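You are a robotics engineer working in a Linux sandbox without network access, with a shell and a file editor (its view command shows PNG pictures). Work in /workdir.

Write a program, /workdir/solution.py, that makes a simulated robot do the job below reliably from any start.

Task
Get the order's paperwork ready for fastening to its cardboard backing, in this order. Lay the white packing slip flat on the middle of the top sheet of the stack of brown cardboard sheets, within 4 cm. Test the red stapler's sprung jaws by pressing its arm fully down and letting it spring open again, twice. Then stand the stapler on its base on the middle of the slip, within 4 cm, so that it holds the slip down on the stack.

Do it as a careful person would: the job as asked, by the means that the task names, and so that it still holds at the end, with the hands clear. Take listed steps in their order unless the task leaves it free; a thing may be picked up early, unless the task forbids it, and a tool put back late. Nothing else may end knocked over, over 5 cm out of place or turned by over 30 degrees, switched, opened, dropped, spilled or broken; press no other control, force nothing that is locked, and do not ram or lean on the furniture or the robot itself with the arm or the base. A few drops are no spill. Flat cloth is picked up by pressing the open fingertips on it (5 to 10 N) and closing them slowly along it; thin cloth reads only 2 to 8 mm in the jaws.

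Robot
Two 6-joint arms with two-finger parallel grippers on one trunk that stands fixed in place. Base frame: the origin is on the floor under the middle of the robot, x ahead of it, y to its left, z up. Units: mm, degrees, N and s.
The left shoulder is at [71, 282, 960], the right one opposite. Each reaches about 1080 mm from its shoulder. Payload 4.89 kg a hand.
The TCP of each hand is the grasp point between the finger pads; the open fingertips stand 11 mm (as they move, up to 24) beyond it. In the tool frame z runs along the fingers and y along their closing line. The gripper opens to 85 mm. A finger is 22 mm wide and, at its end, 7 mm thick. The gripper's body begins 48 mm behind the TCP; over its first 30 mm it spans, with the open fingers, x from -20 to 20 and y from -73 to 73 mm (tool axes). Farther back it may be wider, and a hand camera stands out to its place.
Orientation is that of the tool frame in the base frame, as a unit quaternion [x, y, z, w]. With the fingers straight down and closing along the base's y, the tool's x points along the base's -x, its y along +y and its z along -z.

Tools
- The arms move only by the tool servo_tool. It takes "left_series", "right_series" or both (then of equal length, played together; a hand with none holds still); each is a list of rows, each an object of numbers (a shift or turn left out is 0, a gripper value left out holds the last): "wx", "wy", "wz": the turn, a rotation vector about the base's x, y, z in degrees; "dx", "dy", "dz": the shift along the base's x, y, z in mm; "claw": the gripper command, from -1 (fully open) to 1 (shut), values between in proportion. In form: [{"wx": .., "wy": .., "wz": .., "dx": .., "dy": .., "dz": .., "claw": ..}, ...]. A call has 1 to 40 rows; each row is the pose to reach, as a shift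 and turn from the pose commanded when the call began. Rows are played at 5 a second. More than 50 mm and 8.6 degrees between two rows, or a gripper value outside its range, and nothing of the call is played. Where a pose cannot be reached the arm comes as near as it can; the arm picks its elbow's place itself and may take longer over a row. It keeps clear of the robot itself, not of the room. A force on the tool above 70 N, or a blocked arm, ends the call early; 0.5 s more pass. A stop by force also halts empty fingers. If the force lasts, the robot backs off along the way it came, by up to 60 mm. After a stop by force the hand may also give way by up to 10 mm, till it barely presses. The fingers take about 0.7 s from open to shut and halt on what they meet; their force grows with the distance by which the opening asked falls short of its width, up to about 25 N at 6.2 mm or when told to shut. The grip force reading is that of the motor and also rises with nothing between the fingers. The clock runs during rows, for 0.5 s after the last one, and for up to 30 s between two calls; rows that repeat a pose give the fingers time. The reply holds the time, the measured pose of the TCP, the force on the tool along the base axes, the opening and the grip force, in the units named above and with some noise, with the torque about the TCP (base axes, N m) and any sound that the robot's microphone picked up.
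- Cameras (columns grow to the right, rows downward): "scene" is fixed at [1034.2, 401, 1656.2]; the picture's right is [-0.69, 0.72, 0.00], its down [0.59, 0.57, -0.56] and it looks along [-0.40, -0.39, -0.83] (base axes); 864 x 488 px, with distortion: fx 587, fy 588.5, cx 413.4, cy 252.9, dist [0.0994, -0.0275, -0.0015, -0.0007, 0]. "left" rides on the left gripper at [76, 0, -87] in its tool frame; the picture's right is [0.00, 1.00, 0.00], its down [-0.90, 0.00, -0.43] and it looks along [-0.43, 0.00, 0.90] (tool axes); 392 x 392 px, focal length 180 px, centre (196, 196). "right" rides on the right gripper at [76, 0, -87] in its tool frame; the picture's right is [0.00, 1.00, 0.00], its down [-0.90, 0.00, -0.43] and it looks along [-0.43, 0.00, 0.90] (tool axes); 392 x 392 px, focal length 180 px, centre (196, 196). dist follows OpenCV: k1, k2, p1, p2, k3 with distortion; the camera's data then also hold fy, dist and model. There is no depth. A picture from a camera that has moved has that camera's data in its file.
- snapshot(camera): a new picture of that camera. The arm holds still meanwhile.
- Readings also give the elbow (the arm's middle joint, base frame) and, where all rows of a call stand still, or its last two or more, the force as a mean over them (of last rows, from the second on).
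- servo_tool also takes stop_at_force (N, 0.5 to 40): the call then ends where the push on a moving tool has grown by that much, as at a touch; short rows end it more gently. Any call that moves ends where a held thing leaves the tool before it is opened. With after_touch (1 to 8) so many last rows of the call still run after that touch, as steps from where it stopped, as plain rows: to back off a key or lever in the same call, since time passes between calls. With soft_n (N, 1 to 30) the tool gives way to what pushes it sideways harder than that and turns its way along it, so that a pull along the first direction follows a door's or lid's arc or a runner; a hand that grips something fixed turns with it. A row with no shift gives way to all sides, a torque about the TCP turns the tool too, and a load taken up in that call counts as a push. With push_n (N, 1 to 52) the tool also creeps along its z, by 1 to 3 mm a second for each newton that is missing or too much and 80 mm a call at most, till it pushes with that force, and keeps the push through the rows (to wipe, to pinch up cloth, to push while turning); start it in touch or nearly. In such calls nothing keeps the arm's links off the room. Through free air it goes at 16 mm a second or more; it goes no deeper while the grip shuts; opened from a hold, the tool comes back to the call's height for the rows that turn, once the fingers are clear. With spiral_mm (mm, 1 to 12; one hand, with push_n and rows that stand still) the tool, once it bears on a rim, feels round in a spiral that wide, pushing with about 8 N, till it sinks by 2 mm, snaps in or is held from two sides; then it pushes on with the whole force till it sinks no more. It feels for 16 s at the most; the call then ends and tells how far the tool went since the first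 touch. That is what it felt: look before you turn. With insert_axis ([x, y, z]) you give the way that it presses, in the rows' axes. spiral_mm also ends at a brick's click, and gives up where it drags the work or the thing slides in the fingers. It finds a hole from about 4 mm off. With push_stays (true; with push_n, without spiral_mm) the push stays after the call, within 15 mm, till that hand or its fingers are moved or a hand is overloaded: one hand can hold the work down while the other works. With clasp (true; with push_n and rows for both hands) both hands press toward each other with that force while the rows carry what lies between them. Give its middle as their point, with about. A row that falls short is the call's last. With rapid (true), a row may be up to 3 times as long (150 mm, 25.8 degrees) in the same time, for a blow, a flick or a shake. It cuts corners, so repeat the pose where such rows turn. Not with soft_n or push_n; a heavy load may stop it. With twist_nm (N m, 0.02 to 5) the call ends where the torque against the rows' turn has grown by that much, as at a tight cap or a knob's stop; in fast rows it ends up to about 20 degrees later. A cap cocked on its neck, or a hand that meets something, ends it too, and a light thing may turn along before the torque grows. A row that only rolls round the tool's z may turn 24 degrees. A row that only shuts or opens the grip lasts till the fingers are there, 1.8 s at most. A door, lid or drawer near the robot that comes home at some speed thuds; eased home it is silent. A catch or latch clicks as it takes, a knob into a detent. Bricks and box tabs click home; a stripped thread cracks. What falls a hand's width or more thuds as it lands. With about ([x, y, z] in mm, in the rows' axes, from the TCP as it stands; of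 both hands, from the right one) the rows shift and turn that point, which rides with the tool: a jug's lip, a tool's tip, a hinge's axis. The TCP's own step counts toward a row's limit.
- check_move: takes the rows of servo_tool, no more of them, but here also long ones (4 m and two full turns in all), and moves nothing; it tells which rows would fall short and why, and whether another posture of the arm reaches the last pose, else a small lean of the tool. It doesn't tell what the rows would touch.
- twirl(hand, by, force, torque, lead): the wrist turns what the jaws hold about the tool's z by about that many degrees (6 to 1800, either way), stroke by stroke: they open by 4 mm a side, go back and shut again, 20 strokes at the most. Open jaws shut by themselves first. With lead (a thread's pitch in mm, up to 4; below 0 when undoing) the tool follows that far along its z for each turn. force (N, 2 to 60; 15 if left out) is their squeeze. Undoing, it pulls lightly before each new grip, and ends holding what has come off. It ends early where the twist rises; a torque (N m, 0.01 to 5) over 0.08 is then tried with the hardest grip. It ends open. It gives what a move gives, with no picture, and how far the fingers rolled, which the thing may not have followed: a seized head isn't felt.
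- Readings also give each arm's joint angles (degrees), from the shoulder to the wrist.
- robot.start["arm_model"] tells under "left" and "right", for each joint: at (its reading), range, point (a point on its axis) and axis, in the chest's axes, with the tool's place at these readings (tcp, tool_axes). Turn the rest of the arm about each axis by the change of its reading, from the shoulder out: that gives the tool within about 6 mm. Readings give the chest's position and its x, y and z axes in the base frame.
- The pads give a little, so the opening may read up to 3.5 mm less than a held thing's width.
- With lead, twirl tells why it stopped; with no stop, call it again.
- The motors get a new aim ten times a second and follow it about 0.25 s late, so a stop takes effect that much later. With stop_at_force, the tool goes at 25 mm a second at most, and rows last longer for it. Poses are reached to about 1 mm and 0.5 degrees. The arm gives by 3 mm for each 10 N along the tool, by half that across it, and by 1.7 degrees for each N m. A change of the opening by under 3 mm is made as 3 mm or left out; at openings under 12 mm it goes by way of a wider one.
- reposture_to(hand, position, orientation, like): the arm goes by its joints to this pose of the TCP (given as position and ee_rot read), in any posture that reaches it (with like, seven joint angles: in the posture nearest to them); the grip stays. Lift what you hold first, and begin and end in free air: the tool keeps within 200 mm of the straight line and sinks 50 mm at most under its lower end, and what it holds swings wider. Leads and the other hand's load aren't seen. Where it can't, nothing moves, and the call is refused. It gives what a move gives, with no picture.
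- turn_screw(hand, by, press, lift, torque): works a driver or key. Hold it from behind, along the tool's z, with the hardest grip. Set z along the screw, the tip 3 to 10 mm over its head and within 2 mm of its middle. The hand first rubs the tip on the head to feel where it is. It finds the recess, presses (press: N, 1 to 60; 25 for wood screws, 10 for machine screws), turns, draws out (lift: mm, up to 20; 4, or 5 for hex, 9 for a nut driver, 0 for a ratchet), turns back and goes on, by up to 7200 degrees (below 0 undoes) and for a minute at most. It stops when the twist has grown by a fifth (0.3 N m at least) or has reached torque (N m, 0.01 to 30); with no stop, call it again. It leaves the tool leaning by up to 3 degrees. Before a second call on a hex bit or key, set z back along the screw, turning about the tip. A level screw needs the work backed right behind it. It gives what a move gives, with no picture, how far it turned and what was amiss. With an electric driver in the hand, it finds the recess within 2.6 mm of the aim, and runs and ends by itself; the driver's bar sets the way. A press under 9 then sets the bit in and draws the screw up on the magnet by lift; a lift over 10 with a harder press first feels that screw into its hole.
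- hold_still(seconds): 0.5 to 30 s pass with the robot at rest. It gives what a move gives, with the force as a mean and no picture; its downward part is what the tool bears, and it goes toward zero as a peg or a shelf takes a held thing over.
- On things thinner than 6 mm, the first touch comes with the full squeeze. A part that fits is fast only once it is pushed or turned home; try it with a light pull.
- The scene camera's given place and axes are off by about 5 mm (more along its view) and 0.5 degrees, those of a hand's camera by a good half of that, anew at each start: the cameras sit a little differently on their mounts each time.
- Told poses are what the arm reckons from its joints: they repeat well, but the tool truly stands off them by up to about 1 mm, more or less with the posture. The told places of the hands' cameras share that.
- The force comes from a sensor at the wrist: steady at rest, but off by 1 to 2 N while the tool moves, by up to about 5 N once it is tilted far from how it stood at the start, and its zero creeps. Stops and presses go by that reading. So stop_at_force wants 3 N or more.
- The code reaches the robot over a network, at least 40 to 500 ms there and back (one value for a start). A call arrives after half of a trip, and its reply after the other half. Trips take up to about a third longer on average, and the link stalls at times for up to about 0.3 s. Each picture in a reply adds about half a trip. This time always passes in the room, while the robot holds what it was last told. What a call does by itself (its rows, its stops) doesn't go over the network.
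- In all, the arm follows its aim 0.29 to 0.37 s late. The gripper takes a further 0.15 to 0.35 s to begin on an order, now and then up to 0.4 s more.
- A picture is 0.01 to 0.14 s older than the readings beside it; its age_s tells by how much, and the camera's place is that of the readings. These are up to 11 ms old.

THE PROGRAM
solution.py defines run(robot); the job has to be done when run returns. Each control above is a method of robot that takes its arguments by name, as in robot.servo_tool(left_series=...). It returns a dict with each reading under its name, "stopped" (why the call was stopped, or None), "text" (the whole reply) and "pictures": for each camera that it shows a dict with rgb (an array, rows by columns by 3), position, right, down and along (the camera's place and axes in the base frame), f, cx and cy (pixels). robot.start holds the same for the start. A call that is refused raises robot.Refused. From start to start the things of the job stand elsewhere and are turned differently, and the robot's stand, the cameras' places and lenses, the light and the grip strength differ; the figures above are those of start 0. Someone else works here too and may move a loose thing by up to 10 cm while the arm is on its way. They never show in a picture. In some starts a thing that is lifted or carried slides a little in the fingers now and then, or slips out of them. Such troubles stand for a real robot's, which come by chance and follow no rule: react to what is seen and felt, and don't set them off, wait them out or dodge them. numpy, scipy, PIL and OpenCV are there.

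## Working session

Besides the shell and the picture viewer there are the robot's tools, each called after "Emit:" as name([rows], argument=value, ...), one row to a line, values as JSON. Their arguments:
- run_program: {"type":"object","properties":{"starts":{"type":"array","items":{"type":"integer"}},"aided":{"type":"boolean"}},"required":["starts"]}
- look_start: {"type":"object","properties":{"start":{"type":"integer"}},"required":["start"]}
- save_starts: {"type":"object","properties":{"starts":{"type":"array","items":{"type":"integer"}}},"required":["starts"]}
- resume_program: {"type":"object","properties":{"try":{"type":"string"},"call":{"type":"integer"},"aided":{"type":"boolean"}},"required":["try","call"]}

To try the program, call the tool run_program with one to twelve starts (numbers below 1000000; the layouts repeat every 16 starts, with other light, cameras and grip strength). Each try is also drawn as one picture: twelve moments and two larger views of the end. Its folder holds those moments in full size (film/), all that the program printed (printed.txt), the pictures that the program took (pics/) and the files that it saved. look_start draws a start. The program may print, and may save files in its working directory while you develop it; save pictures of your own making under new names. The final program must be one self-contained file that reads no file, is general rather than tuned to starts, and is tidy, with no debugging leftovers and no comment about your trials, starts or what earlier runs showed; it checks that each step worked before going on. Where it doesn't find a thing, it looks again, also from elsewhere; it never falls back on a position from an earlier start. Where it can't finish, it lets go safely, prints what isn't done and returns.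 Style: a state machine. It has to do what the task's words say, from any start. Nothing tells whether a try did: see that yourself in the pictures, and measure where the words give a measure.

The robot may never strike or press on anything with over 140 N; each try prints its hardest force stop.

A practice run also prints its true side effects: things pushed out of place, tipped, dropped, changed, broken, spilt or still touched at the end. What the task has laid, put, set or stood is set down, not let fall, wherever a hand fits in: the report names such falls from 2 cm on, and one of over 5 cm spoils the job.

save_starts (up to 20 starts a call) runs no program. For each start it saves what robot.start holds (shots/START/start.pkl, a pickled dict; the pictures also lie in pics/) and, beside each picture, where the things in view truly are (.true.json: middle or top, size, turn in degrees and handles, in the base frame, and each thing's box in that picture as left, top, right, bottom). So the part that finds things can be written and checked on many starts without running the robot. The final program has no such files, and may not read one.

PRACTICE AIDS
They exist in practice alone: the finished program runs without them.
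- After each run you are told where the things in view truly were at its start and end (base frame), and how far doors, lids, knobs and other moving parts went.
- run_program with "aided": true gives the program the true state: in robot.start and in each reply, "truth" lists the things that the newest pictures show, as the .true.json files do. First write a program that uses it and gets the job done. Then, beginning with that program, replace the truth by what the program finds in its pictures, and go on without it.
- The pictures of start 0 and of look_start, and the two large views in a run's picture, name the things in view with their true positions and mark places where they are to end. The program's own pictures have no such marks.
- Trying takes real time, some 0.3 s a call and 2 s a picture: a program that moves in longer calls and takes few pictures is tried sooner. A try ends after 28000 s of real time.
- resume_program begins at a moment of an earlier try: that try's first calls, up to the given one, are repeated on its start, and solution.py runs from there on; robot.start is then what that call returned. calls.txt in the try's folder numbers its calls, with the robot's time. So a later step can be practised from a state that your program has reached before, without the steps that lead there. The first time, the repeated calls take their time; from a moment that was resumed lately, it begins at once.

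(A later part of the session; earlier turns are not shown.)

```bash
cd /workdir && cat dev/p3_job.py
```

```text
# ---------------------------------------------------------------- the job

TRAVEL_HEIGHT = 170.0       # of the TCP over the table on long ways
CARRY_HEIGHT = 27.0         # of a carried thing over the stack: room for it to slide in the fingers
OVERHANG = 43.0             # of the slip over the table's edge when it is taken
DRAG_OPENING = 38.0
STAPLER_OPENING = 62.0
PRESS_POINT = np.array([44.0, 0.0, 56.5])       # on the stapler's arm, from the middle of its sole
PRESSES = 2
ALLOWED = 40.0              # off the middle
GOOD_ENOUGH = 28.0
MAX_SETBACKS = 16
MAX_STEPS = 100

SlipPlan = namedtuple("SlipPlan", "hand place tilt")
StaplerPlan = namedtuple("StaplerPlan", "hand pose roll goal", defaults=(0.0, None))


class Job:
    """The state machine. Each state is a method that returns the next state."""

    def __init__(self, robot):
        self.rig = Rig(robot)
        self.hands = [Hand(self.rig, name) for name in ("left", "right")]
        self.table = None           # height of the table's top
        self.slip = self.stack = self.stapler = self.edge = None
        self.stack_views = []       # of the stack, by a hand's camera and by the scene camera
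        self.blobs = []             # recent sightings of the stapler
        self.plan = None            # for the thing that is being handled
        self.put_back = None        # while a thing is held: how to let go of it safely
        self.table_felt = self.laid = self.stood = False
        self.presses = self.setbacks = 0

    def run(self):
        state = self.survey
        for _ in range(MAX_STEPS):
            print(f"{self.rig.readings['time']:6.1f} s  {state.__name__}")
            try:
                state = state()
            except (Setback, ArithmeticError, ValueError, cv2.error) as setback:
                print("setback:", setback)
                self.setbacks += 1
                state = self.recover
            if state is None or self.setbacks > MAX_SETBACKS:
                break
        if state is not None:
            self.give_up()

    # ------------------------------------------------------------ getting about

    def resting(self, point):
        """The place on the table or the stack where something at point rests."""
        on_stack = self.stack is not None and outside(self.stack, STACK_SIZE, point) < 0
        return at_height(point, self.table + STACK_HEIGHT * on_stack)

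    def other(self, hand):
        return self.hands[hand is self.hands[0]]

    def route(self, hand, poses):
        return hand.route(poses, -np.inf if self.table is None else self.table + TRAVEL_HEIGHT)

    def travel(self, hand, poses, opening=None):
        """Brings a hand to the first of poses that it can get to."""
        way = next(filter(None, (self.route(hand, [pose]) for pose in poses)), None)
        if way is None:
            raise Setback(f"no clear way for the {hand.name} hand")
        hand.go(*way, opening=opening)

    def park(self, hand):
        if np.linalg.norm(hand.pose.position - hand.home.position) > 20:
            self.travel(hand, [hand.home], opening=85)

    def withdraw(self, hand):
        """Backs a low hand out along its fingers."""
        here = hand.pose
        if self.table is not None and here.position[2] < self.table + 130:
            hand.play([shifted(here, 8 * UP), shifted(backed(here, 60), 30 * UP)], step=15)

    def look_down(self, point, yaw=None, height=200.0):
        """A picture from over a place, by whichever hand gets there."""
        for hand in sorted(self.hands, key=lambda h: gap(h.pose.position, point)):
            self.park(self.other(hand))
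            bearing = hand.bearing(point)
            for lean, facing in ((0, bearing if yaw is None else yaw), (0, bearing), (20, bearing), (35, bearing)):
                axes = leaning(upright(facing), facing, lean)
                way = self.route(hand, [Pose(point - axes @ [-50, 0, height], axes)])
                if way:
                    hand.go(*way, opening=85)
                    return hand.view()
        return None

    def views(self, near=None):
        """Pictures from one place after another, for as long as the caller needs more."""
        yield self.rig.view("scene")
        for hand in self.hands:
            self.park(hand)
        yield self.rig.view("scene")
        level = self.hands[0].home.position[2] - 300 if self.table is None else self.table
        places = [(x, y, level) for x in (450, 700, 900) for y in (250, 0, -250)]
        if near is not None:
            places = [near] + sorted(places, key=lambda place: gap(place, near))
        for place in places:
            view = self.look_down(np.array(place, float), height=240)
            if view is not None:
                yield view

    # ------------------------------------------------------------ finding things

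    def middle(self, view, z):
        """Middle and radius of the part of the work area that a picture shows."""
        if view.camera == "scene":
            return np.array([680.0, 0.0, z]), 560
        return view.on_plane(view.middle - [0, 60], z)[0], 350

    def spot_slip(self, view, anywhere=True):
        """Updates the slip's place from a picture; returns whether it shows the slip."""
        if self.stapler is not None:
            view = view.without(stapler_outline(self.stapler))
        slip = SLIP.follow(view, self.slip)
        if slip is None and anywhere:
            slip = SLIP.find(view, *self.middle(view, self.table + STACK_HEIGHT / 2))[0]
        if slip is not None:
            slip = Thing(view.levelled(slip.centre, self.resting(slip.centre)[2]), slip.yaw)
            self.slip = SLIP.fit(view, slip)[0] or slip
        return slip is not None

    def spot_stack(self, view, anywhere=True):
        stack = self.stack and STACK.follow(view, self.stack)
        if stack is None and anywhere:
            stack = STACK.find(view, *self.middle(view, self.table + STACK_HEIGHT))[0]
        self.stack = stack or self.stack
        return stack is not None

    def spot_stapler(self, view):
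        def rested(stapler):
            arm = stapler.centre + ARM_HEIGHT * UP
            return Thing(view.levelled(arm, self.resting(arm)[2] + ARM_HEIGHT) - ARM_HEIGHT * UP, stapler.yaw)

        fits = []
        for blob in red_blobs(view, self.table):
            blob = blob._replace(guess=rested(blob.guess))
            stapler, misfit = fit_stapler([blob])
            size = np.hypot(*np.ptp(view.project(stapler_points(stapler))[0], axis=0))
            print("   # stapler", view.camera, stapler.centre.round(1), rested(stapler).centre.round(1), round(stapler.yaw, 1), "misfit", round(misfit, 2), "size", round(size), "whole", blob.whole.mean().round(2))
            if misfit < 1.0 + 0.012 * size:
                fits.append((misfit, stapler, blob))
        if fits:
            _, stapler, blob = min(fits, key=lambda fit: fit[0])
            self.blobs = [old for old in self.blobs if gap(old.guess.centre, blob.guess.centre) < 30
                          and abs(wrap(old.guess.yaw - blob.guess.yaw, 180)) < 12][-2:] + [blob]
            self.stapler = rested(fit_stapler(self.blobs)[0] if len(self.blobs) > 1 else stapler)
        return bool(fits)

    def seek(self, name, spot, last, first=None):
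        """Looks for a thing till it is found: in the first picture, if given, then from elsewhere."""
        if not (first and spot(first)) and not any(map(spot, self.views(last and last.centre))):
            self.setbacks += MAX_SETBACKS // 3
            raise Setback(f"the {name} is nowhere to be seen")

    def seek_slip(self, first=None):
        self.seek("slip", self.spot_slip, self.slip, first)

    def seek_stack(self, first=None):
        self.seek("stack", self.spot_stack, self.stack, first)

    def seek_stapler(self, first=None):
        self.seek("stapler", self.spot_stapler, self.stapler, first)

    def slip_has_moved(self, hand):
        """Whether the slip is seen elsewhere, now that the hand has come close to it."""
        close = SLIP.fit(hand.view(), self.slip)[0]
        print("   # close", close and (close.centre - self.slip.centre).round(1))
        if close is not None:
            return False
        seen = SLIP.follow(self.rig.view("scene"), self.slip)
        print("   # scene", seen and (seen.centre - self.slip.centre).round(1))
        return seen is not None and gap(seen.centre, self.slip.centre) > 20

    def stapler_has_moved(self, hand):
        shift = red_shift(hand.view(), stapler_points(self.stapler))
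        print("   # red shift", None if shift is None else shift.round(1))
        return shift is None or np.linalg.norm(shift * [1, 1, 0.6]) > 19

    def set_table(self, height):
        """Takes a better height for the table, and makes the scene camera agree with the hand's."""
        self.table = height
        for hand in self.hands:
            hand.floor = height + 75
        self.stack = self.stack and Thing(at_height(self.stack.centre, height + STACK_HEIGHT), self.stack.yaw)
        self.slip = Thing(self.resting(self.slip.centre), self.slip.yaw)
        seen = [STACK.follow(view, self.stack) for view in self.stack_views]
        if seen and None not in seen:
            self.stack = seen[0]
            if gap(seen[0].centre, seen[1].centre) < 35:
                self.rig.scene_shift = seen[0].centre - seen[1].centre
        print("   # table", round(height, 1), self.stack and self.stack.centre.round(1), self.rig.scene_shift.round(1))

    def gauge_table(self, view):
        """The table's height, from how large the slip looks."""
        top = self.hands[0].arm.points[0][2]
        fits = [SLIP.find(view, *self.middle(view, top - below), True) for below in (320, 240, 160, 80)]
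        slip = max(fits, key=lambda fit: fit[1])[0]
        if slip is not None:
            self.slip = slip
            self.set_table(slip.centre[2])
        return slip is not None

    # ------------------------------------------------------------ states: looking

    def survey(self):
        """Finds the table, its edge and the three things."""
        self.stack_views, self.rig.scene_shift = [], np.zeros(3)
        self.seek("slip", self.gauge_table, None)
        scene = self.rig.view("scene")
        self.seek_stack(scene)
        close = self.look_down(self.stack.centre)
        self.stack_views = [close, scene] if close else []
        view = self.look_down(self.slip.centre, height=170)
        slip = view and SLIP.find(view, self.slip.centre, 130, True)[0]
        if slip is None:
            raise Setback("the slip was not seen from close by")
        self.slip = slip
        self.set_table(slip.centre[2])
        self.spot_stapler(scene)

        def spot_edge(picture):
            self.edge = find_edge(picture, self.slip, self.stack)
            return self.edge is not None

        self.seek("table's edge", spot_edge, self.slip, view)
        return self.plan_slip

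    def review(self):
        """Measures how things lie, and chooses the first step that is still to be done."""
        view = self.look_down(self.stack.centre, yaw_of(self.edge.inward))
        self.seek_stack(view)
        self.seek_stapler(view)
        self.seek_slip(view)
        slip_off, stapler_off = self.offsets()
        print(f"slip {slip_off:.0f} mm from the stack's middle, stapler {stapler_off:.0f} mm from the slip's")
        self.laid = slip_off < GOOD_ENOUGH
        self.stood &= self.laid and stapler_off < GOOD_ENOUGH
        if not self.laid:
            if clearance(self.stapler, STAPLER_SIZE, self.stack, STACK_SIZE) < -5:
                return self.take_stapler
            return self.shift_slip if self.slip_meets_stack() else self.plan_slip
        if self.presses < PRESSES:
            return self.test_stapler
        return self.finish if self.stood else self.take_stapler

    def offsets(self):
        return gap(self.slip.centre, self.stack.centre), gap(self.stapler.centre, self.slip.centre)

    def slip_meets_stack(self):
        return clearance(self.slip, SLIP_SIZE, self.stack, STACK_SIZE) < 4

    def finish(self):
        """Takes the hands away and makes sure that all is still in place."""
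        for hand in self.hands:
            self.park(hand)
        view = self.rig.view("scene")
        seen = [spot(view) for spot in (self.spot_stapler, self.spot_slip, self.spot_stack)]
        print("   # last", seen, np.round(self.offsets()))
        if max(self.offsets()) > ALLOWED:
            raise Setback("something has moved")
        print("done: the slip lies on the stack, and the tested stapler stands on it")
        return None

    # ------------------------------------------------------------ states: the slip

    def slip_poses(self, hand, slip, tilt, target):
        """The hand's poses for taking a slip by the end that lies behind it, and for laying it on target."""
        ahead = heading(slip.yaw)
        side = 1 if hand.name == "left" else -1

        def pose(centre, way, height, angle):
            along = turn(np.cross(UP, ahead), angle) @ ahead
            return Pose(centre + (way - SLIP_SIZE[0] / 2) * ahead + height * UP, tool_axes(along, side * UP))

        target = target - 6 * ahead     # the slip creeps outward in the fingers as it is lifted
        way, height = SLIP_SIZE[0] * (1 - np.cos(np.radians(tilt))), SLIP_SIZE[0] * np.sin(np.radians(tilt))
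        steep = max(tilt, 42)
        return {"over": pose(slip.centre, -24, 110, tilt),
                "before": pose(slip.centre, -24, 7, tilt),
                "grip": pose(slip.centre, 3, 7, tilt),
                "lifted": pose(slip.centre, way + 6, height + STACK_HEIGHT + CARRY_HEIGHT, tilt),
                "hover": pose(target, way + 3, height + CARRY_HEIGHT, tilt),
                "resting": pose(target, way + 3, height - 1, tilt),
                "lower": pose(target, 10, 44, (tilt + steep) / 2),
                "low": pose(target, 5, 35, steep),
                "out": pose(target, -34, 31, steep),
                "away": pose(target, -40, 110, steep)}

    def on_edge(self, point):
        """The slip as it stands out over the table's edge, next to point."""
        inward = self.edge.inward
        shift = SLIP_SIZE[0] / 2 - OVERHANG - (point - self.edge.point) @ inward
        return Thing(at_height(point + shift * inward, self.table), yaw_of(inward))

    def plan_slip(self):
        """Chooses a place on the table's edge where a hand can take the slip by its faces."""
        foot, inward = self.on_edge(self.slip.centre), self.edge.inward
        along = np.cross(UP, inward)
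        along *= np.sign(along @ foot.centre)      # away from the trunk
        options = sorted(itertools.product((28, 34, 42), range(0, 321, 40)), key=lambda o: 30 * o[0] + o[1])
        for hand in sorted(self.hands, key=lambda h: gap(h.arm.points[0], foot.centre + self.stack.centre)):
            self.park(self.other(hand))
            for tilt, way in options:
                place = Thing(foot.centre + along * way, foot.yaw)
< truncated lines 310-421 >
...nd.pose, 2 * UP), Pose(at_height(poses["out"].position, height + 2), hand.pose.axes), step=3)
        hand.go(poses["away"], step=25)

    def put_slip_back(self):
        hand = self.plan.hand
        below = self.resting(hand.pose.position + 60 * heading(self.slip.yaw))
        if self.holds_slip():
            inside = (below - self.edge.point) @ self.edge.inward
            self.let_slip_down(below + max(SLIP_SIZE[0] / 2 + 15 - inside, 0) * self.edge.inward)
        else:
            self.slip = Thing(below, self.slip.yaw)

    def hold_stack(self, hand):
        """Pins the top sheet with a fingertip, in the corner on that hand's side."""
        side = np.sign(hand.home.position[1])
        grid = np.array(list(itertools.product(np.linspace(-1, 1, 9), repeat=2))) * (STACK_SIZE / 2 - 20)
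        spots = self.stack.centre + np.insert(grid, 2, 0, axis=1) @ turn(UP, self.stack.yaw).T
        apart = side * (spots - self.stack.centre)[:, 1]
        free = (outside(self.slip, SLIP_SIZE, spots) > 20) & (outside(self.stapler, STAPLER_SIZE, spots) > 55)
        if not (free & (apart > 95)).any():
            raise Setback("there is no room to hold the stack")
        spot = spots[np.where(free, apart, -np.inf).argmax()]
        aside = leaning(upright(0), -90 * side, 15)
        poses = [touching(spot, leaning(aside, 0, lean)) for lean in (0, 15)]
        self.travel(hand, [shifted(pose, 24 * UP) for pose in poses], opening=0)
        hand.touch_down(touching(spot, hand.pose.axes).position[2], 8)
        hand.play([hand.pose], settle=5, push_n=14, push_stays=True, insert_axis=[0, 0, -1])
        if hand.upward_force < 8:
            raise Setback("the stack is not held")

    def shift_slip(self):
        """While one hand holds the stack, the other slides the slip to its middle, or off its rim."""
        hand = self.hands[int(self.slip.centre[1] < self.stack.centre[1])]
        self.park(hand)
        self.hold_stack(self.other(hand))
        grid = np.array(list(itertools.product(np.linspace(-0.5, 0.5, 21), repeat=2))) * SLIP_SIZE
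        for _ in range(6):
            spots = self.slip.centre + np.insert(grid, 2, 0, axis=1) @ turn(UP, self.slip.yaw).T
            depth = -np.maximum(outside(self.slip, SLIP_SIZE, spots), outside(self.stack, STACK_SIZE, spots))
            way = at_height(self.stack.centre - self.slip.centre, 0)
            if depth.max() > 12:
                point = spots[(depth - 0.05 * np.hypot(*grid.T)).argmax()]
                way *= min(1.25, 70 / np.linalg.norm(way))
            else:
                point, way = self.slip.centre, -60 * self.edge.inward
            bearing = hand.bearing(point)
            options = (leaning(upright(bearing), bearing, lean) for lean in (0, 12, 24))
            axes = next((axes for axes in options if self.route(
                hand, [touching(point + 120 * UP, axes), touching(point, axes), touching(point + way, axes)])), None)
            if axes is None:
                raise Setback("the slip is out of reach")
            print("   # shift", hand.name, self.slip.centre.round(), point.round(), way.round(), depth.max().round())
            self.drag(hand, self.resting(point), axes, 0, Thing(self.slip.centre + way, self.slip.yaw), 6)
            if (self.look_at_slip(hand, axes) is None or not self.slip_meets_stack()
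                    or gap(self.slip.centre, self.stack.centre) < GOOD_ENOUGH / 2):
                break
        self.park(hand)
        self.withdraw(self.other(hand))
        return self.review

    # ------------------------------------------------------------ states: the stapler

    def stapler_axes(self):
        """Hands and tool axes with the fingers closing across the stapler, the most upright first."""
        centre, yaw = self.stapler
        ahead, across = heading(yaw), heading(yaw + 90)
        options = []
        for hand, flip in itertools.product(self.hands, (0, 180)):
            outward = heading(hand.bearing(centre))
            pitch_sign, roll_sign = -np.sign(outward @ ahead), np.sign(outward @ across)
            twist = abs(wrap(yaw + flip - hand.bearing(centre)))
            for pitch, roll in itertools.product(range(0, 49, 8), range(0, 31, 6)):
                axes = turn(across, pitch * pitch_sign) @ turn(ahead, roll * roll_sign) @ upright(yaw + flip)
                cost = pitch + 3 * roll + 0.15 * twist + 0.1 * gap(hand.arm.points[0], centre)
                options.append((cost, hand, axes, roll * roll_sign))
        return [option[1:] for option in sorted(options, key=lambda option: option[0])]

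    def press_options(self):
        """Plans for pressing the stapler's arm, each with the further poses that it needs."""
        for hand, axes, _ in self.stapler_axes():
            pose = touching(stapler_points(self.stapler, PRESS_POINT), axes)
            yield StaplerPlan(hand, pose), [shifted(pose, -25 * UP), shifted(pose, 25 * UP)]

    def grip_options(self):
        """Plans for carrying the stapler: onto the slip, or out of the way while the slip is amiss."""
        if self.laid:
            spin = wrap(self.slip.yaw - self.stapler.yaw, 180)
            goals = [Thing(self.slip.centre, self.stapler.yaw + angle)
                     for angle in (spin, spin - 180 * np.sign(spin), spin / 2, 0)]
        else:
            along = np.cross(UP, self.edge.inward)
            front = self.stack.centre - self.edge.inward * (STACK_SIZE[1] / 2 + 90)
            places = [Thing(self.resting(front + way * along), self.stapler.yaw) for way in (-120, 120)]
            goals = sorted(places, key=lambda place: -gap(place.centre, self.slip.centre))
        for hand, axes, roll in self.stapler_axes():
            nearer = -np.sign(heading(hand.bearing(self.stapler.centre)) @ heading(self.stapler.yaw))
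            for way in (0, 15):
                pose = Pose(stapler_points(self.stapler, np.array([way * nearer, 0, ARM_HEIGHT])), axes)
                for goal in goals if hand.reaches([pose]) else ():
                    plan = StaplerPlan(hand, pose, roll, goal)
                    poses = self.carry_poses(plan)
                    yield plan, poses + [backed(poses[-1], 115)]

    def carry_poses(self, plan):
        """The hand's poses with the stapler: lifted, set level, half way, over the goal and down."""
        level = Pose(plan.pose.position, turn(heading(self.stapler.yaw), -plan.roll) @ plan.pose.axes)
        down = carried(level, self.stapler, plan.goal)
        height = self.table + STACK_HEIGHT + CARRY_HEIGHT + ARM_HEIGHT
        toward = at_height(down.position - level.position, 0)
        toward *= min(0.3, 50 / max(np.linalg.norm(toward), 1))
        lifted = Pose(at_height(level.position + 0.1 * toward, height), plan.pose.axes)
        level = Pose(at_height(level.position + toward, height), level.axes)
        hover = Pose(at_height(down.position, height), down.axes)
        half = Pose((level.position + hover.position) / 2, turn(turn_between(level.axes, hover.axes), 0.5) @ level.axes)
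        return [lifted, level, half, hover, down]

    def approach_stapler(self, options):
        """Brings an open hand before the stapler, till a close look bears out the plan for it."""
        for _ in range(6):
            aim = self.stapler
            for plan, further in options():
                hand, pose = plan.hand, plan.pose
                spare = shifted(pose, 10 * heading(hand.bearing(pose.position)))
                poses = [backed(Pose(aim.centre + ARM_HEIGHT * UP, pose.axes), 115), backed(pose, 40), spare, *further]
                if hand.reaches(poses):
                    self.park(self.other(hand))
                    way = self.route(hand, poses)
                    if way:
                        break
            else:
                raise Setback("no hand reaches the stapler")
            hand.go(*way, opening=STAPLER_OPENING)
            if not self.spot_stapler(hand.view()):
                self.withdraw(hand)
                self.seek_stapler()
            elif gap(aim.centre, self.stapler.centre) < 14 and abs(wrap(aim.yaw - self.stapler.yaw)) < 8:
                self.plan = plan._replace(pose=carried(pose, aim, self.stapler))
                return
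        raise Setback("the stapler is not where it was, time and again")

    def test_stapler(self):
        """Presses the arm to its stop and lets it up; a light touch tells that it has sprung open."""
        self.approach_stapler(self.press_options)
        hand, pose = self.plan.hand, self.plan.pose
        print("   # press with", hand.name, pose.axes[:, 2].round(2))
        above = shifted(pose, 10 * UP)
        hand.go(backed(above, 30), opening=0, step=20, settle=1)
        hand.feel(above, 6, step=5)
        while True:
            unloaded = hand.weigh()
            top = hand.touch_down(pose.position[2], 7)
            print("   # top", round(top - pose.position[2], 1))
            if self.presses == PRESSES:
                break
            if self.stapler_has_moved(hand):
                raise Setback("the stapler is not under the fingertips")
            self.press_arm(hand, unloaded)
            hand.go(Pose(at_height(hand.pose.position, top + 14), hand.pose.axes), step=4)
        hand.go(above, backed(above, 30), step=15)
        self.spot_slip(self.rig.view("scene"), anywhere=False)
        return self.take_stapler if self.offsets()[0] < ALLOWED - 5 else self.review

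    def press_arm(self, hand, unloaded):
        """Goes down in short steps till the force rises and the arm gives no more."""
        top = hand.pose.position[2]
        for stroke in (12, 4, 4, 4, 4, 4):
            before = hand.pose.position[2]
            stopped = hand.play([shifted(hand.pose, -stroke * UP)], step=3, settle=2, stop_at_force=22)
            print("   # down", round(top - hand.pose.position[2], 1), round(hand.upward_force - unloaded, 1), stopped)
            if stopped or (hand.upward_force - unloaded > 13 and before - hand.pose.position[2] < 1.2):
                break
        else:
            raise Setback("the stapler's arm came to no stop")
        travel = top - hand.pose.position[2]
        if travel < 7:
            self.blobs = []
            raise Setback("the stapler's arm hardly gave way")
        self.presses += 1
        print(f"the stapler's arm went down by {travel:.0f} mm to its stop")

    def holds_stapler(self):
        return 24 < self.plan.hand.opening < 44

    def take_stapler(self):
        self.approach_stapler(self.grip_options)
        hand, pose, roll, goal = self.plan
        print("   # grip with", hand.name, pose.axes[:, 2].round(2), "roll", roll, "spin", round(goal.yaw - self.stapler.yaw))
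        hand.go(backed(pose, 52), step=25)
        if hand.feel(pose, 6, step=5) or self.stapler_has_moved(hand):
            raise Setback("the stapler is not between the fingers")
        hand.grip(0)
        print("   # gripped", hand.opening, hand.reading("ft_force"))
        if not self.holds_stapler():
            hand.grip(STAPLER_OPENING)
            raise Setback("the fingers did not close on the stapler")
        self.put_back, self.stood = self.put_stapler_back, False
        return self.carry_stapler

    def carry_stapler(self):
        """Carries the stapler low, rising by as much as it is seen to slide down in the fingers."""
        hand, pose, roll, goal = self.plan
        level = turn(heading(self.stapler.yaw), -roll) @ pose.axes
        arm = (stapler_points(self.stapler) - pose.position) @ level        # in the tool's frame

        def slide():
            shift = red_shift(hand.view(), hand.pose.position + arm @ hand.pose.axes.T)
            return np.zeros(3) if shift is None else shift

        arm += slide() @ hand.pose.axes
        sag = 0.0
        for waypoint, step in zip(self.carry_poses(self.plan)[:-1], (10, 15, 22, 22)):
            hand.go(shifted(waypoint, sag * UP), step=step, turn_step=5)
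            if not self.holds_stapler():
                raise Setback("the stapler has slid out of the fingers")
            shift = slide()
            sag = float(np.clip(-shift[2], 0, 30))
            print("   # carry", hand.opening, hand.reading("ft_force"), shift.round(1))
        self.set_stapler_down(goal)
        self.stood = self.laid
        return self.review

    def set_stapler_down(self, place):
        """Lowers the stapler till its weight is taken over, then opens the fingers and backs off."""
        hand = self.plan.hand
        hanging = hand.weigh()
        for _ in range(4):
            lowest = Pose(at_height(hand.pose.position, self.table + ARM_HEIGHT - 8), hand.pose.axes)
            hand.feel(lowest, 3.5, step=3)
            hand.play([shifted(hand.pose, -1.5 * UP)], settle=2)
            print("   # down", round(hand.pose.position[2] - place.centre[2] - ARM_HEIGHT, 1), round(hand.upward_force - hanging, 1))
            if not self.holds_stapler():
                raise Setback("the stapler has slid out of the fingers")
            if hand.upward_force - hanging > 1.8:
                break
        else:
            raise Setback("nothing took the stapler's weight")
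        hand.grip(STAPLER_OPENING)
        self.put_back, self.stapler, self.blobs = None, place, []
        hand.go(backed(hand.pose, 115), step=20)

    def put_stapler_back(self):
        hand = self.plan.hand
        self.blobs = []
        if self.holds_stapler():
            level = self.carry_poses(self.plan)[1]
            hand.play([Pose(at_height(hand.pose.position, level.position[2]), hand.pose.axes),
                       Pose(at_height(self.plan.pose.position, level.position[2]), level.axes)], step=15, turn_step=5)
            self.set_stapler_down(self.stapler)
        else:
            self.stapler = Thing(self.resting(hand.pose.position), self.stapler.yaw)

    # ------------------------------------------------------------ states: setbacks

    def recover(self):
        """Sets down what is still held and gets the hands clear, to look afresh."""
        put_back, self.put_back = self.put_back, None
        if put_back:
            try:
                put_back()
            except Setback as setback:
                print("setback:", setback)
                self.plan.hand.grip(STAPLER_OPENING)
        for hand in self.hands:
            self.withdraw(hand)
        return self.survey if self.edge is None else self.review

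    def give_up(self):
        try:
            self.recover()
            for hand in self.hands:
                self.park(hand)
        except Setback as setback:
            print("setback:", setback)
        steps = {"lay the slip on the stack": self.laid, "test the stapler twice": self.presses == PRESSES,
                 "stand the stapler on the slip": self.stood}
        print("not done:", ", ".join(step for step, done in steps.items() if not done) or "the last check")


def run(robot):
    Job(robot).run()
```

```bash
cd /workdir && sed -n 305,425p dev/p3_job.py
```

```text
        options = sorted(itertools.product((28, 34, 42), range(0, 321, 40)), key=lambda o: 30 * o[0] + o[1])
        for hand in sorted(self.hands, key=lambda h: gap(h.arm.points[0], foot.centre + self.stack.centre)):
            self.park(self.other(hand))
            for tilt, way in options:
                place = Thing(foot.centre + along * way, foot.yaw)
                over, before, *further = self.slip_poses(hand, place, tilt, self.stack.centre).values()
                spare = shifted(before, -12 * inward - 12 * along - 4 * UP)
                if self.route(hand, [Pose(place.centre + 150 * UP, upright(place.yaw)), over, spare, before, *further]):
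                    self.plan = SlipPlan(hand, place, tilt)
                    print("   # plan", hand.name, tilt, way, place.centre.round(), round(yaw_of(inward), 1))
                    return self.slide_slip
        raise Setback("no hand can take the slip at the table's edge")

    def drag(self, hand, point, axes, opening, goal, force):
        """One stroke toward goal, with the fingertips pressed on the slip at point."""
        start = touching(point, axes, opening)
        self.travel(hand, [shifted(start, 24 * UP)], opening)
        height = hand.touch_down(start.position[2], 16)
        if not self.slip_has_moved(hand):
            if not self.table_felt and not self.slip_meets_stack():
                self.set_table(self.table + height - start.position[2])
                self.table_felt = True
            hand.play([hand.pose], settle=3, push_n=force, insert_axis=[0, 0, -1])
            end = carried(hand.pose, self.slip, Thing(at_height(goal.centre, self.slip.centre[2]), goal.yaw))
            hand.play([end], step=6, turn_step=2.5, push_n=force, insert_axis=[0, 0, -1])
            self.slip = Thing(self.resting(goal.centre), goal.yaw)
        hand.go(shifted(hand.pose, 12 * UP))

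    def look_at_slip(self, hand, axes):
        """Lifts the hand to where it sees the whole slip; returns the picture, if that shows it."""
        for height in (110, 220):
            self.travel(hand, [Pose(self.slip.centre - axes @ [45, 0, height], axes)])
            view = hand.view()
            if self.spot_slip(view, anywhere=False):
                return view
        return None

    def next_stroke(self, place):
        """Where to slide the slip next: toward place, but out to the edge first if something is in the way."""
        way, spin = at_height(place.centre - self.slip.centre, 0), wrap(place.yaw - self.slip.yaw)
        way *= min(1.1, 130 / np.linalg.norm(way))      # the slip lags a little behind the fingers
        swept = [Thing(self.slip.centre + share * way, self.slip.yaw + share * spin) for share in np.linspace(0, 1, 9)]
        others = [(self.stack, STACK_SIZE), (self.stapler, STAPLER_SIZE)]
        if all(clearance(slip, SLIP_SIZE, thing, size) > 8 for slip in swept for thing, size in others if thing):
            return swept[-1]
        outward = max((place.centre - self.slip.centre) @ self.edge.inward, -90)
        return Thing(self.slip.centre + outward * self.edge.inward, self.slip.yaw)

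    def slide_slip(self):
        """Slides the slip till its end stands out over the table's edge."""
        hand, place, _ = self.plan
        for _ in range(12):
            view = self.look_at_slip(hand, upright(place.yaw))
            if view is None or self.slip_meets_stack():
                raise Setback("the slip is not where it should be")
            self.edge = find_edge(view, self.slip, self.stack, self.edge) or self.edge
            place = self.on_edge(place.centre)
            self.slip = Thing(self.slip.centre, place.yaw + wrap(self.slip.yaw - place.yaw, 180))
            miss = (place.centre - self.slip.centre) @ turn(UP, place.yaw)
            print("   # slide", self.slip.centre.round(1), round(self.slip.yaw, 1), miss.round(1), round(place.yaw, 1))
            if abs(miss[0]) < 7 and abs(miss[1]) < 14 and abs(place.yaw - self.slip.yaw) < 7:
                return self.take_slip
            self.drag(hand, self.slip.centre + 20 * self.edge.inward, upright(self.slip.yaw), DRAG_OPENING,
                      self.next_stroke(place), 4.5)
        raise Setback("the slip does not follow the fingertips")

    def take_slip(self):
        hand, _, tilt = self.plan
        poses = self.slip_poses(hand, self.slip, tilt, self.stack.centre)
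        hand.go(Pose(self.slip.centre + 150 * UP, hand.pose.axes), poses["over"], opening=50)
        hand.go(poses["before"], step=20)
        if self.slip_has_moved(hand) or hand.feel(poses["grip"], 6, step=5):
            hand.go(poses["before"], poses["over"], step=20)
            raise Setback("the fingers did not get round the slip's end")
        hand.grip(0)
        print("   # wedge", hand.opening, hand.reading("ft_force"))
        if not 3 < hand.opening < 25:       # the flat slip keeps the slanted fingers apart
            hand.grip(50)
            hand.go(poses["before"], poses["over"], step=15)
            raise Setback("the slip is not between the fingers")
        self.put_back = self.put_slip_back
        hand.go(poses["lifted"], step=12)
        print("   # lifted", hand.opening, hand.reading("finger_force"))
        return self.lay_slip

    def holds_slip(self):
        return self.plan.hand.opening > 0.1

    def lay_slip(self):
        hand, _, tilt = self.plan
        for _ in range(3):
            aim = self.stack
            if self.holds_slip():
                hand.go(self.slip_poses(hand, self.slip, tilt, aim.centre)["hover"], step=25)
            if not self.holds_slip():
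                raise Setback("the slip has slid out of the fingers")
            seen = self.spot_stack(self.rig.view("scene"), anywhere=False)
            print("   # hover", hand.opening, seen, self.stack.centre.round(1), (self.stack.centre - aim.centre).round(1))
            if gap(aim.centre, self.stack.centre) < 10:
                self.stack = aim
                break
        self.let_slip_down(self.stack.centre)
        return self.review

    def let_slip_down(self, target):
        """Rests the slip's far end, eases the grip, lets the near end down and draws the finger out."""
        hand, _, tilt = self.plan
        poses = self.slip_poses(hand, self.slip, tilt, target)
        hand.go(shifted(poses["resting"], 12 * UP), step=8)
        hand.go(poses["resting"], step=3)
        hand.grip(13)
        self.put_back, self.slip = None, Thing(target, self.slip.yaw)
        hand.go(poses["lower"], step=4, turn_step=2)
        hand.go(poses["low"], opening=20, step=3, turn_step=2)
        height = hand.touch_down(touching(target, hand.pose.axes, 20).position[2], 12)
        print("   # lay touch", round(height - touching(target, hand.pose.axes, 20).position[2], 1))
        hand.go(shifted(hand.pose, 2 * UP), Pose(at_height(poses["out"].position, height + 2), hand.pose.axes), step=3)
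        hand.go(poses["away"], step=25)

    def put_slip_back(self):
        hand = self.plan.hand
```

```bash
cd /workdir && ls runs | tail -12; for s in 5 10; do echo "=== $s"; sed -n '/test_stapler/,$p' runs/013_start$s/log.txt | cut -c1-170 | head -70; done
```

```text
009_start1
010_start1
011_start10
012_start10
013_start1
013_start10
013_start14
013_start15
013_start5
013_start6
013_start8
013_start9
=== 5
  74.4 s  test_stapler
   # stapler right [1030.1  -56.9  745.3] [1025.1  -57.2  750.4] -175.5 misfit 0.8 size 88 whole 1.0
   # press with right [ 0.41  0.03 -0.91]
setback: the right hand felt no surface at the expected height
  93.8 s  recover
  95.9 s  review
   # stapler right [1024.1  -56.5  748.4] [1020.1  -55.5  750.4] -175.8 misfit 0.8 size 56 whole 0.69
slip 9 mm from the stack's middle, stapler 305 mm from the slip's
  98.7 s  test_stapler
   # stapler right [1030.5  -57.2  744.6] [1024.5  -57.5  750.4] -175.5 misfit 0.82 size 85 whole 1.0
   # press with right [ 0.41  0.03 -0.91]
   # top -5.5
   # red shift [-2.9 -0.2 -3.4]
   # down 9.9 6.2 None
   # down 10.1 12.2 None
   # down 10.2 17.9 None
the stapler's arm went down by 10 mm to its stop
setback: the right hand did not get where it should: fell short
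 117.9 s  recover
 120.2 s  review
   # stapler right [1023.2  -56.5  748.1] [1018.6  -55.3  750.4] -175.5 misfit 0.71 size 58 whole 0.6
slip 9 mm from the stack's middle, stapler 304 mm from the slip's
 123.0 s  test_stapler
   # stapler right [1030.6  -57.2  744.8] [1024.8  -57.5  750.4] -175.6 misfit 0.8 size 84 whole 1.0
   # press with right [ 0.41  0.03 -0.91]
   # top -3.5
   # red shift [-3.1 -0.2 -1.3]
   # down 10.0 4.5 None
   # down 11.9 7.1 None
   # down 12.0 12.0 None
   # down 12.1 17.7 None
the stapler's arm went down by 12 mm to its stop
setback: the right hand did not get where it should: fell short
 143.6 s  recover
 145.7 s  review
   # stapler right [1024.4  -56.5  747.9] [1019.4  -55.2  750.4] -175.7 misfit 0.71 size 58 whole 0.6
slip 9 mm from the stack's middle, stapler 304 mm from the slip's
 148.5 s  take_stapler
   # stapler right [1032.4  -57.   744. ] [1023.7  -57.5  750.4] -175.4 misfit 0.86 size 74 whole 1.0
   # grip with right [ 0.53  0.04 -0.85] roll -0.0 spin 41
   # red shift [ 1.3  0.1 -0.8]
   # gripped 35.5 [0.9, -2.1, 1.3]
 158.7 s  carry_stapler
   # carry 35.5 [0.5, -0.6, -3.2] [-7.7  0.9  4.9]
   # carry 35.5 [1.0, -1.1, -2.4] [-10.2   0.6   6.5]
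   # carry 35.5 [0.6, 0.0, -2.4] [-8.1 -3.7  5.6]
   # carry 35.5 [0.8, 0.3, -3.1] [4.  1.9 0.9]
   # down -0.8 3.2
 175.8 s  review
   # stapler right [830.6 189.9 754.2] [824.5 185.  760.4] -134.4 misfit 0.74 size 59 whole 1.0
slip 10 mm from the stack's middle, stapler 4 mm from the slip's
 177.7 s  finish
   # stapler scene [828.4 187.3 756.1] [830.  185.1 760.4] -134.9 misfit 0.83 size 67 whole 1.0
   # last [True, True, True] [14.  4.]
done: the slip lies on the stack, and the tested stapler stands on it
=== 10
  84.0 s  test_stapler
   # stapler right [854.8  -6.6 750.4] [855.3  -6.3 749.6] 30.7 misfit 0.48 size 115 whole 1.0
   # press with right [ 0.24  0.14 -0.96]
   # top -3.3
   # red shift [1.  0.6 1. ]
   # down 9.0 4.0 None
   # down 10.7 7.3 None
   # down 10.8 13.3 None
the stapler's arm went down by 11 mm to its stop
setback: the right hand did not get where it should: fell short
 110.2 s  recover
 112.3 s  review
   # stapler right [854.   -7.5 751.4] [855.6  -7.9 749.6] 30.2 misfit 0.36 size 93 whole 1.0
slip 5 mm from the stack's middle, stapler 198 mm from the slip's
 116.0 s  test_stapler
   # stapler right [854.7  -6.6 750.4] [855.2  -6.3 749.6] 30.6 misfit 0.48 size 116 whole 1.0
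   # press with right [ 0.24  0.14 -0.96]
   # top -3.0
   # red shift [-4.5 -2.7  1.4]
   # down 9.1 4.4 None
   # down 11.1 7.6 None
   # down 11.2 13.3 None
the stapler's arm went down by 11 mm to its stop
setback: the right hand did not get where it should: fell short
 135.3 s  recover
 137.5 s  review
   # stapler right [853.5  -7.7 751.2] [855.   -8.  749.6] 30.2 misfit 0.33 size 92 whole 1.0
slip 4 mm from the stack's middle, stapler 198 mm from the slip's
 140.8 s  take_stapler
   # stapler right [854.2  -7.1 751.7] [854.9  -6.7 749.6] 30.6 misfit 0.38 size 123 whole 1.0
   # grip with right [ 0.  0. -1.] roll -0.0 spin 14
   # red shift [-1.1 -0.7  2.7]
   # gripped 35.2 [-0.7, 0.3, 0.9]
 151.3 s  carry_stapler
   # carry 35.2 [-0.3, -0.3, -2.2] [ 0.5  0.3 -1.4]
   # carry 35.2 [0.0, 0.1, -2.1] [ 0.6  0.3 -1.4]
   # carry 35.2 [0.2, -0.3, -1.8] [-0.  -0.  -3.4]
   # carry 35.2 [0.4, -0.3, -2.1] [0. 0. 0.]
   # down 0.1 4.3
 169.2 s  review
   # stapler right [717.3 133.6 761.3] [718.  134.3 759.6] 44.4 misfit 0.28 size 92 whole 1.0
slip 5 mm from the stack's middle, stapler 1 mm from the slip's
 171.1 s  finish
   # stapler scene [721.5 131.  759.5] [721.6 130.9 759.6] 44.9 misfit 0.43 size 95 whole 1.0
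   # last [True, False, True] [1. 5.]
done: the slip lies on the stack, and the tested stapler stands on it
```

```bash
cd /workdir && for s in 1 6 8 9 14 15; do echo "=== $s"; grep -E "# top|# down|setback|press with|went down" runs/013_start$s/log.txt | cut -c1-120 | tr '\n' '|'; echo; done; tail -25 runs/013_start10/printed.txt | cut -c1-250
```

```text
=== 1
   # press with right [ 0.09  0.05 -0.99]|   # top -1.6|   # down 10.3 5.3 None|   # down 11.6 8.6 None|   # down 11.7 15.4 None|the stapler's arm went down by 12 mm to its stop|   # top -0.4|   # down 10.0 4.9 None|   # down 12.6 7.2 None|   # down 12.9 14.0 None|the stapler's arm went down by 13 mm to its stop|   # top -1.8|   # down 1.6 -0.2|   # down 0.9 4.3|
=== 6
   # press with right [ 0.1   0.02 -0.99]|   # top -2.2|   # down 9.1 4.8 None|   # down 11.8 7.6 None|   # down 12.0 13.4 None|the stapler's arm went down by 12 mm to its stop|   # top -2.1|   # down 9.8 5.7 None|   # down 11.9 8.8 None|   # down 12.1 14.4 None|the stapler's arm went down by 12 mm to its stop|   # top 0.4|   # down 1.4 4.3|
=== 8
   # press with right [ 0.14  0.02 -0.99]|   # top -3.1|   # down 10.1 5.1 None|   # down 12.1 7.5 None|   # down 12.3 14.1 None|the stapler's arm went down by 12 mm to its stop|   # top -3.5|   # down 9.9 6.1 None|   # down 11.8 8.6 None|   # down 12.0 14.2 None|the stapler's arm went down by 12 mm to its stop|   # top -1.8|   # down 2.9 2.9|
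=== 9
   # press with right [ 0.14  0.03 -0.99]|setback: the right hand felt no surface at the expected height|   # press with right [ 0.  0. -1.]|   # top -3.2|   # down 9.6 5.6 None|   # down 9.8 12.4 None|   # down 9.9 19.9 None|the stapler's arm went down by 10 mm to its stop|setback: the right hand did not get where it should: fell short|   # press with right [ 0.  0. -1.]|   # top -3.5|   # down 9.3 4.8 None|   # down 9.5 11.5 None|   # down 9.5 18.9 None|the stapler's arm went down by 10 mm to its stop|setback: the right hand did not get where it should: fell short|   # down 0.1 4.6|
=== 14
   # press with right [ 0.23  0.15 -0.96]|   # top -3.7|   # down 10.0 3.7 None|   # down 12.4 5.2 None|   # down 12.5 11.0 None|   # down 12.6 17.2 None|the stapler's arm went down by 13 mm to its stop|setback: the right hand did not get where it should: fell short|   # press with right [ 0.23  0.15 -0.96]|   # top -3.4|   # down 10.0 4.3 None|   # down 12.3 6.0 None|   # down 12.4 11.7 None|   # down 12.5 17.8 None|the stapler's arm went down by 12 mm to its stop|setback: the right hand did not get where it should: fell short|   # down 0.4 4.7|
=== 15
   # press with right [ 0.  0. -1.]|   # top -0.9|   # down 9.7 4.6 None|   # down 11.2 9.3 None|   # down 11.4 16.0 None|the stapler's arm went down by 11 mm to its stop|setback: the right hand did not get where it should: fell short|   # press with right [ 0.  0. -1.]|   # top -2.1|   # down 9.3 5.9 None|   # down 9.8 11.0 None|   # down 10.1 17.1 None|the stapler's arm went down by 10 mm to its stop|setback: the right hand did not get where it should: fell short|   # down 0.1 3.6|
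setback: the right hand did not get where it should: fell short
setback: the right hand did not get where it should: fell short
done: the slip lies on the stack, and the tested stapler stands on it
```

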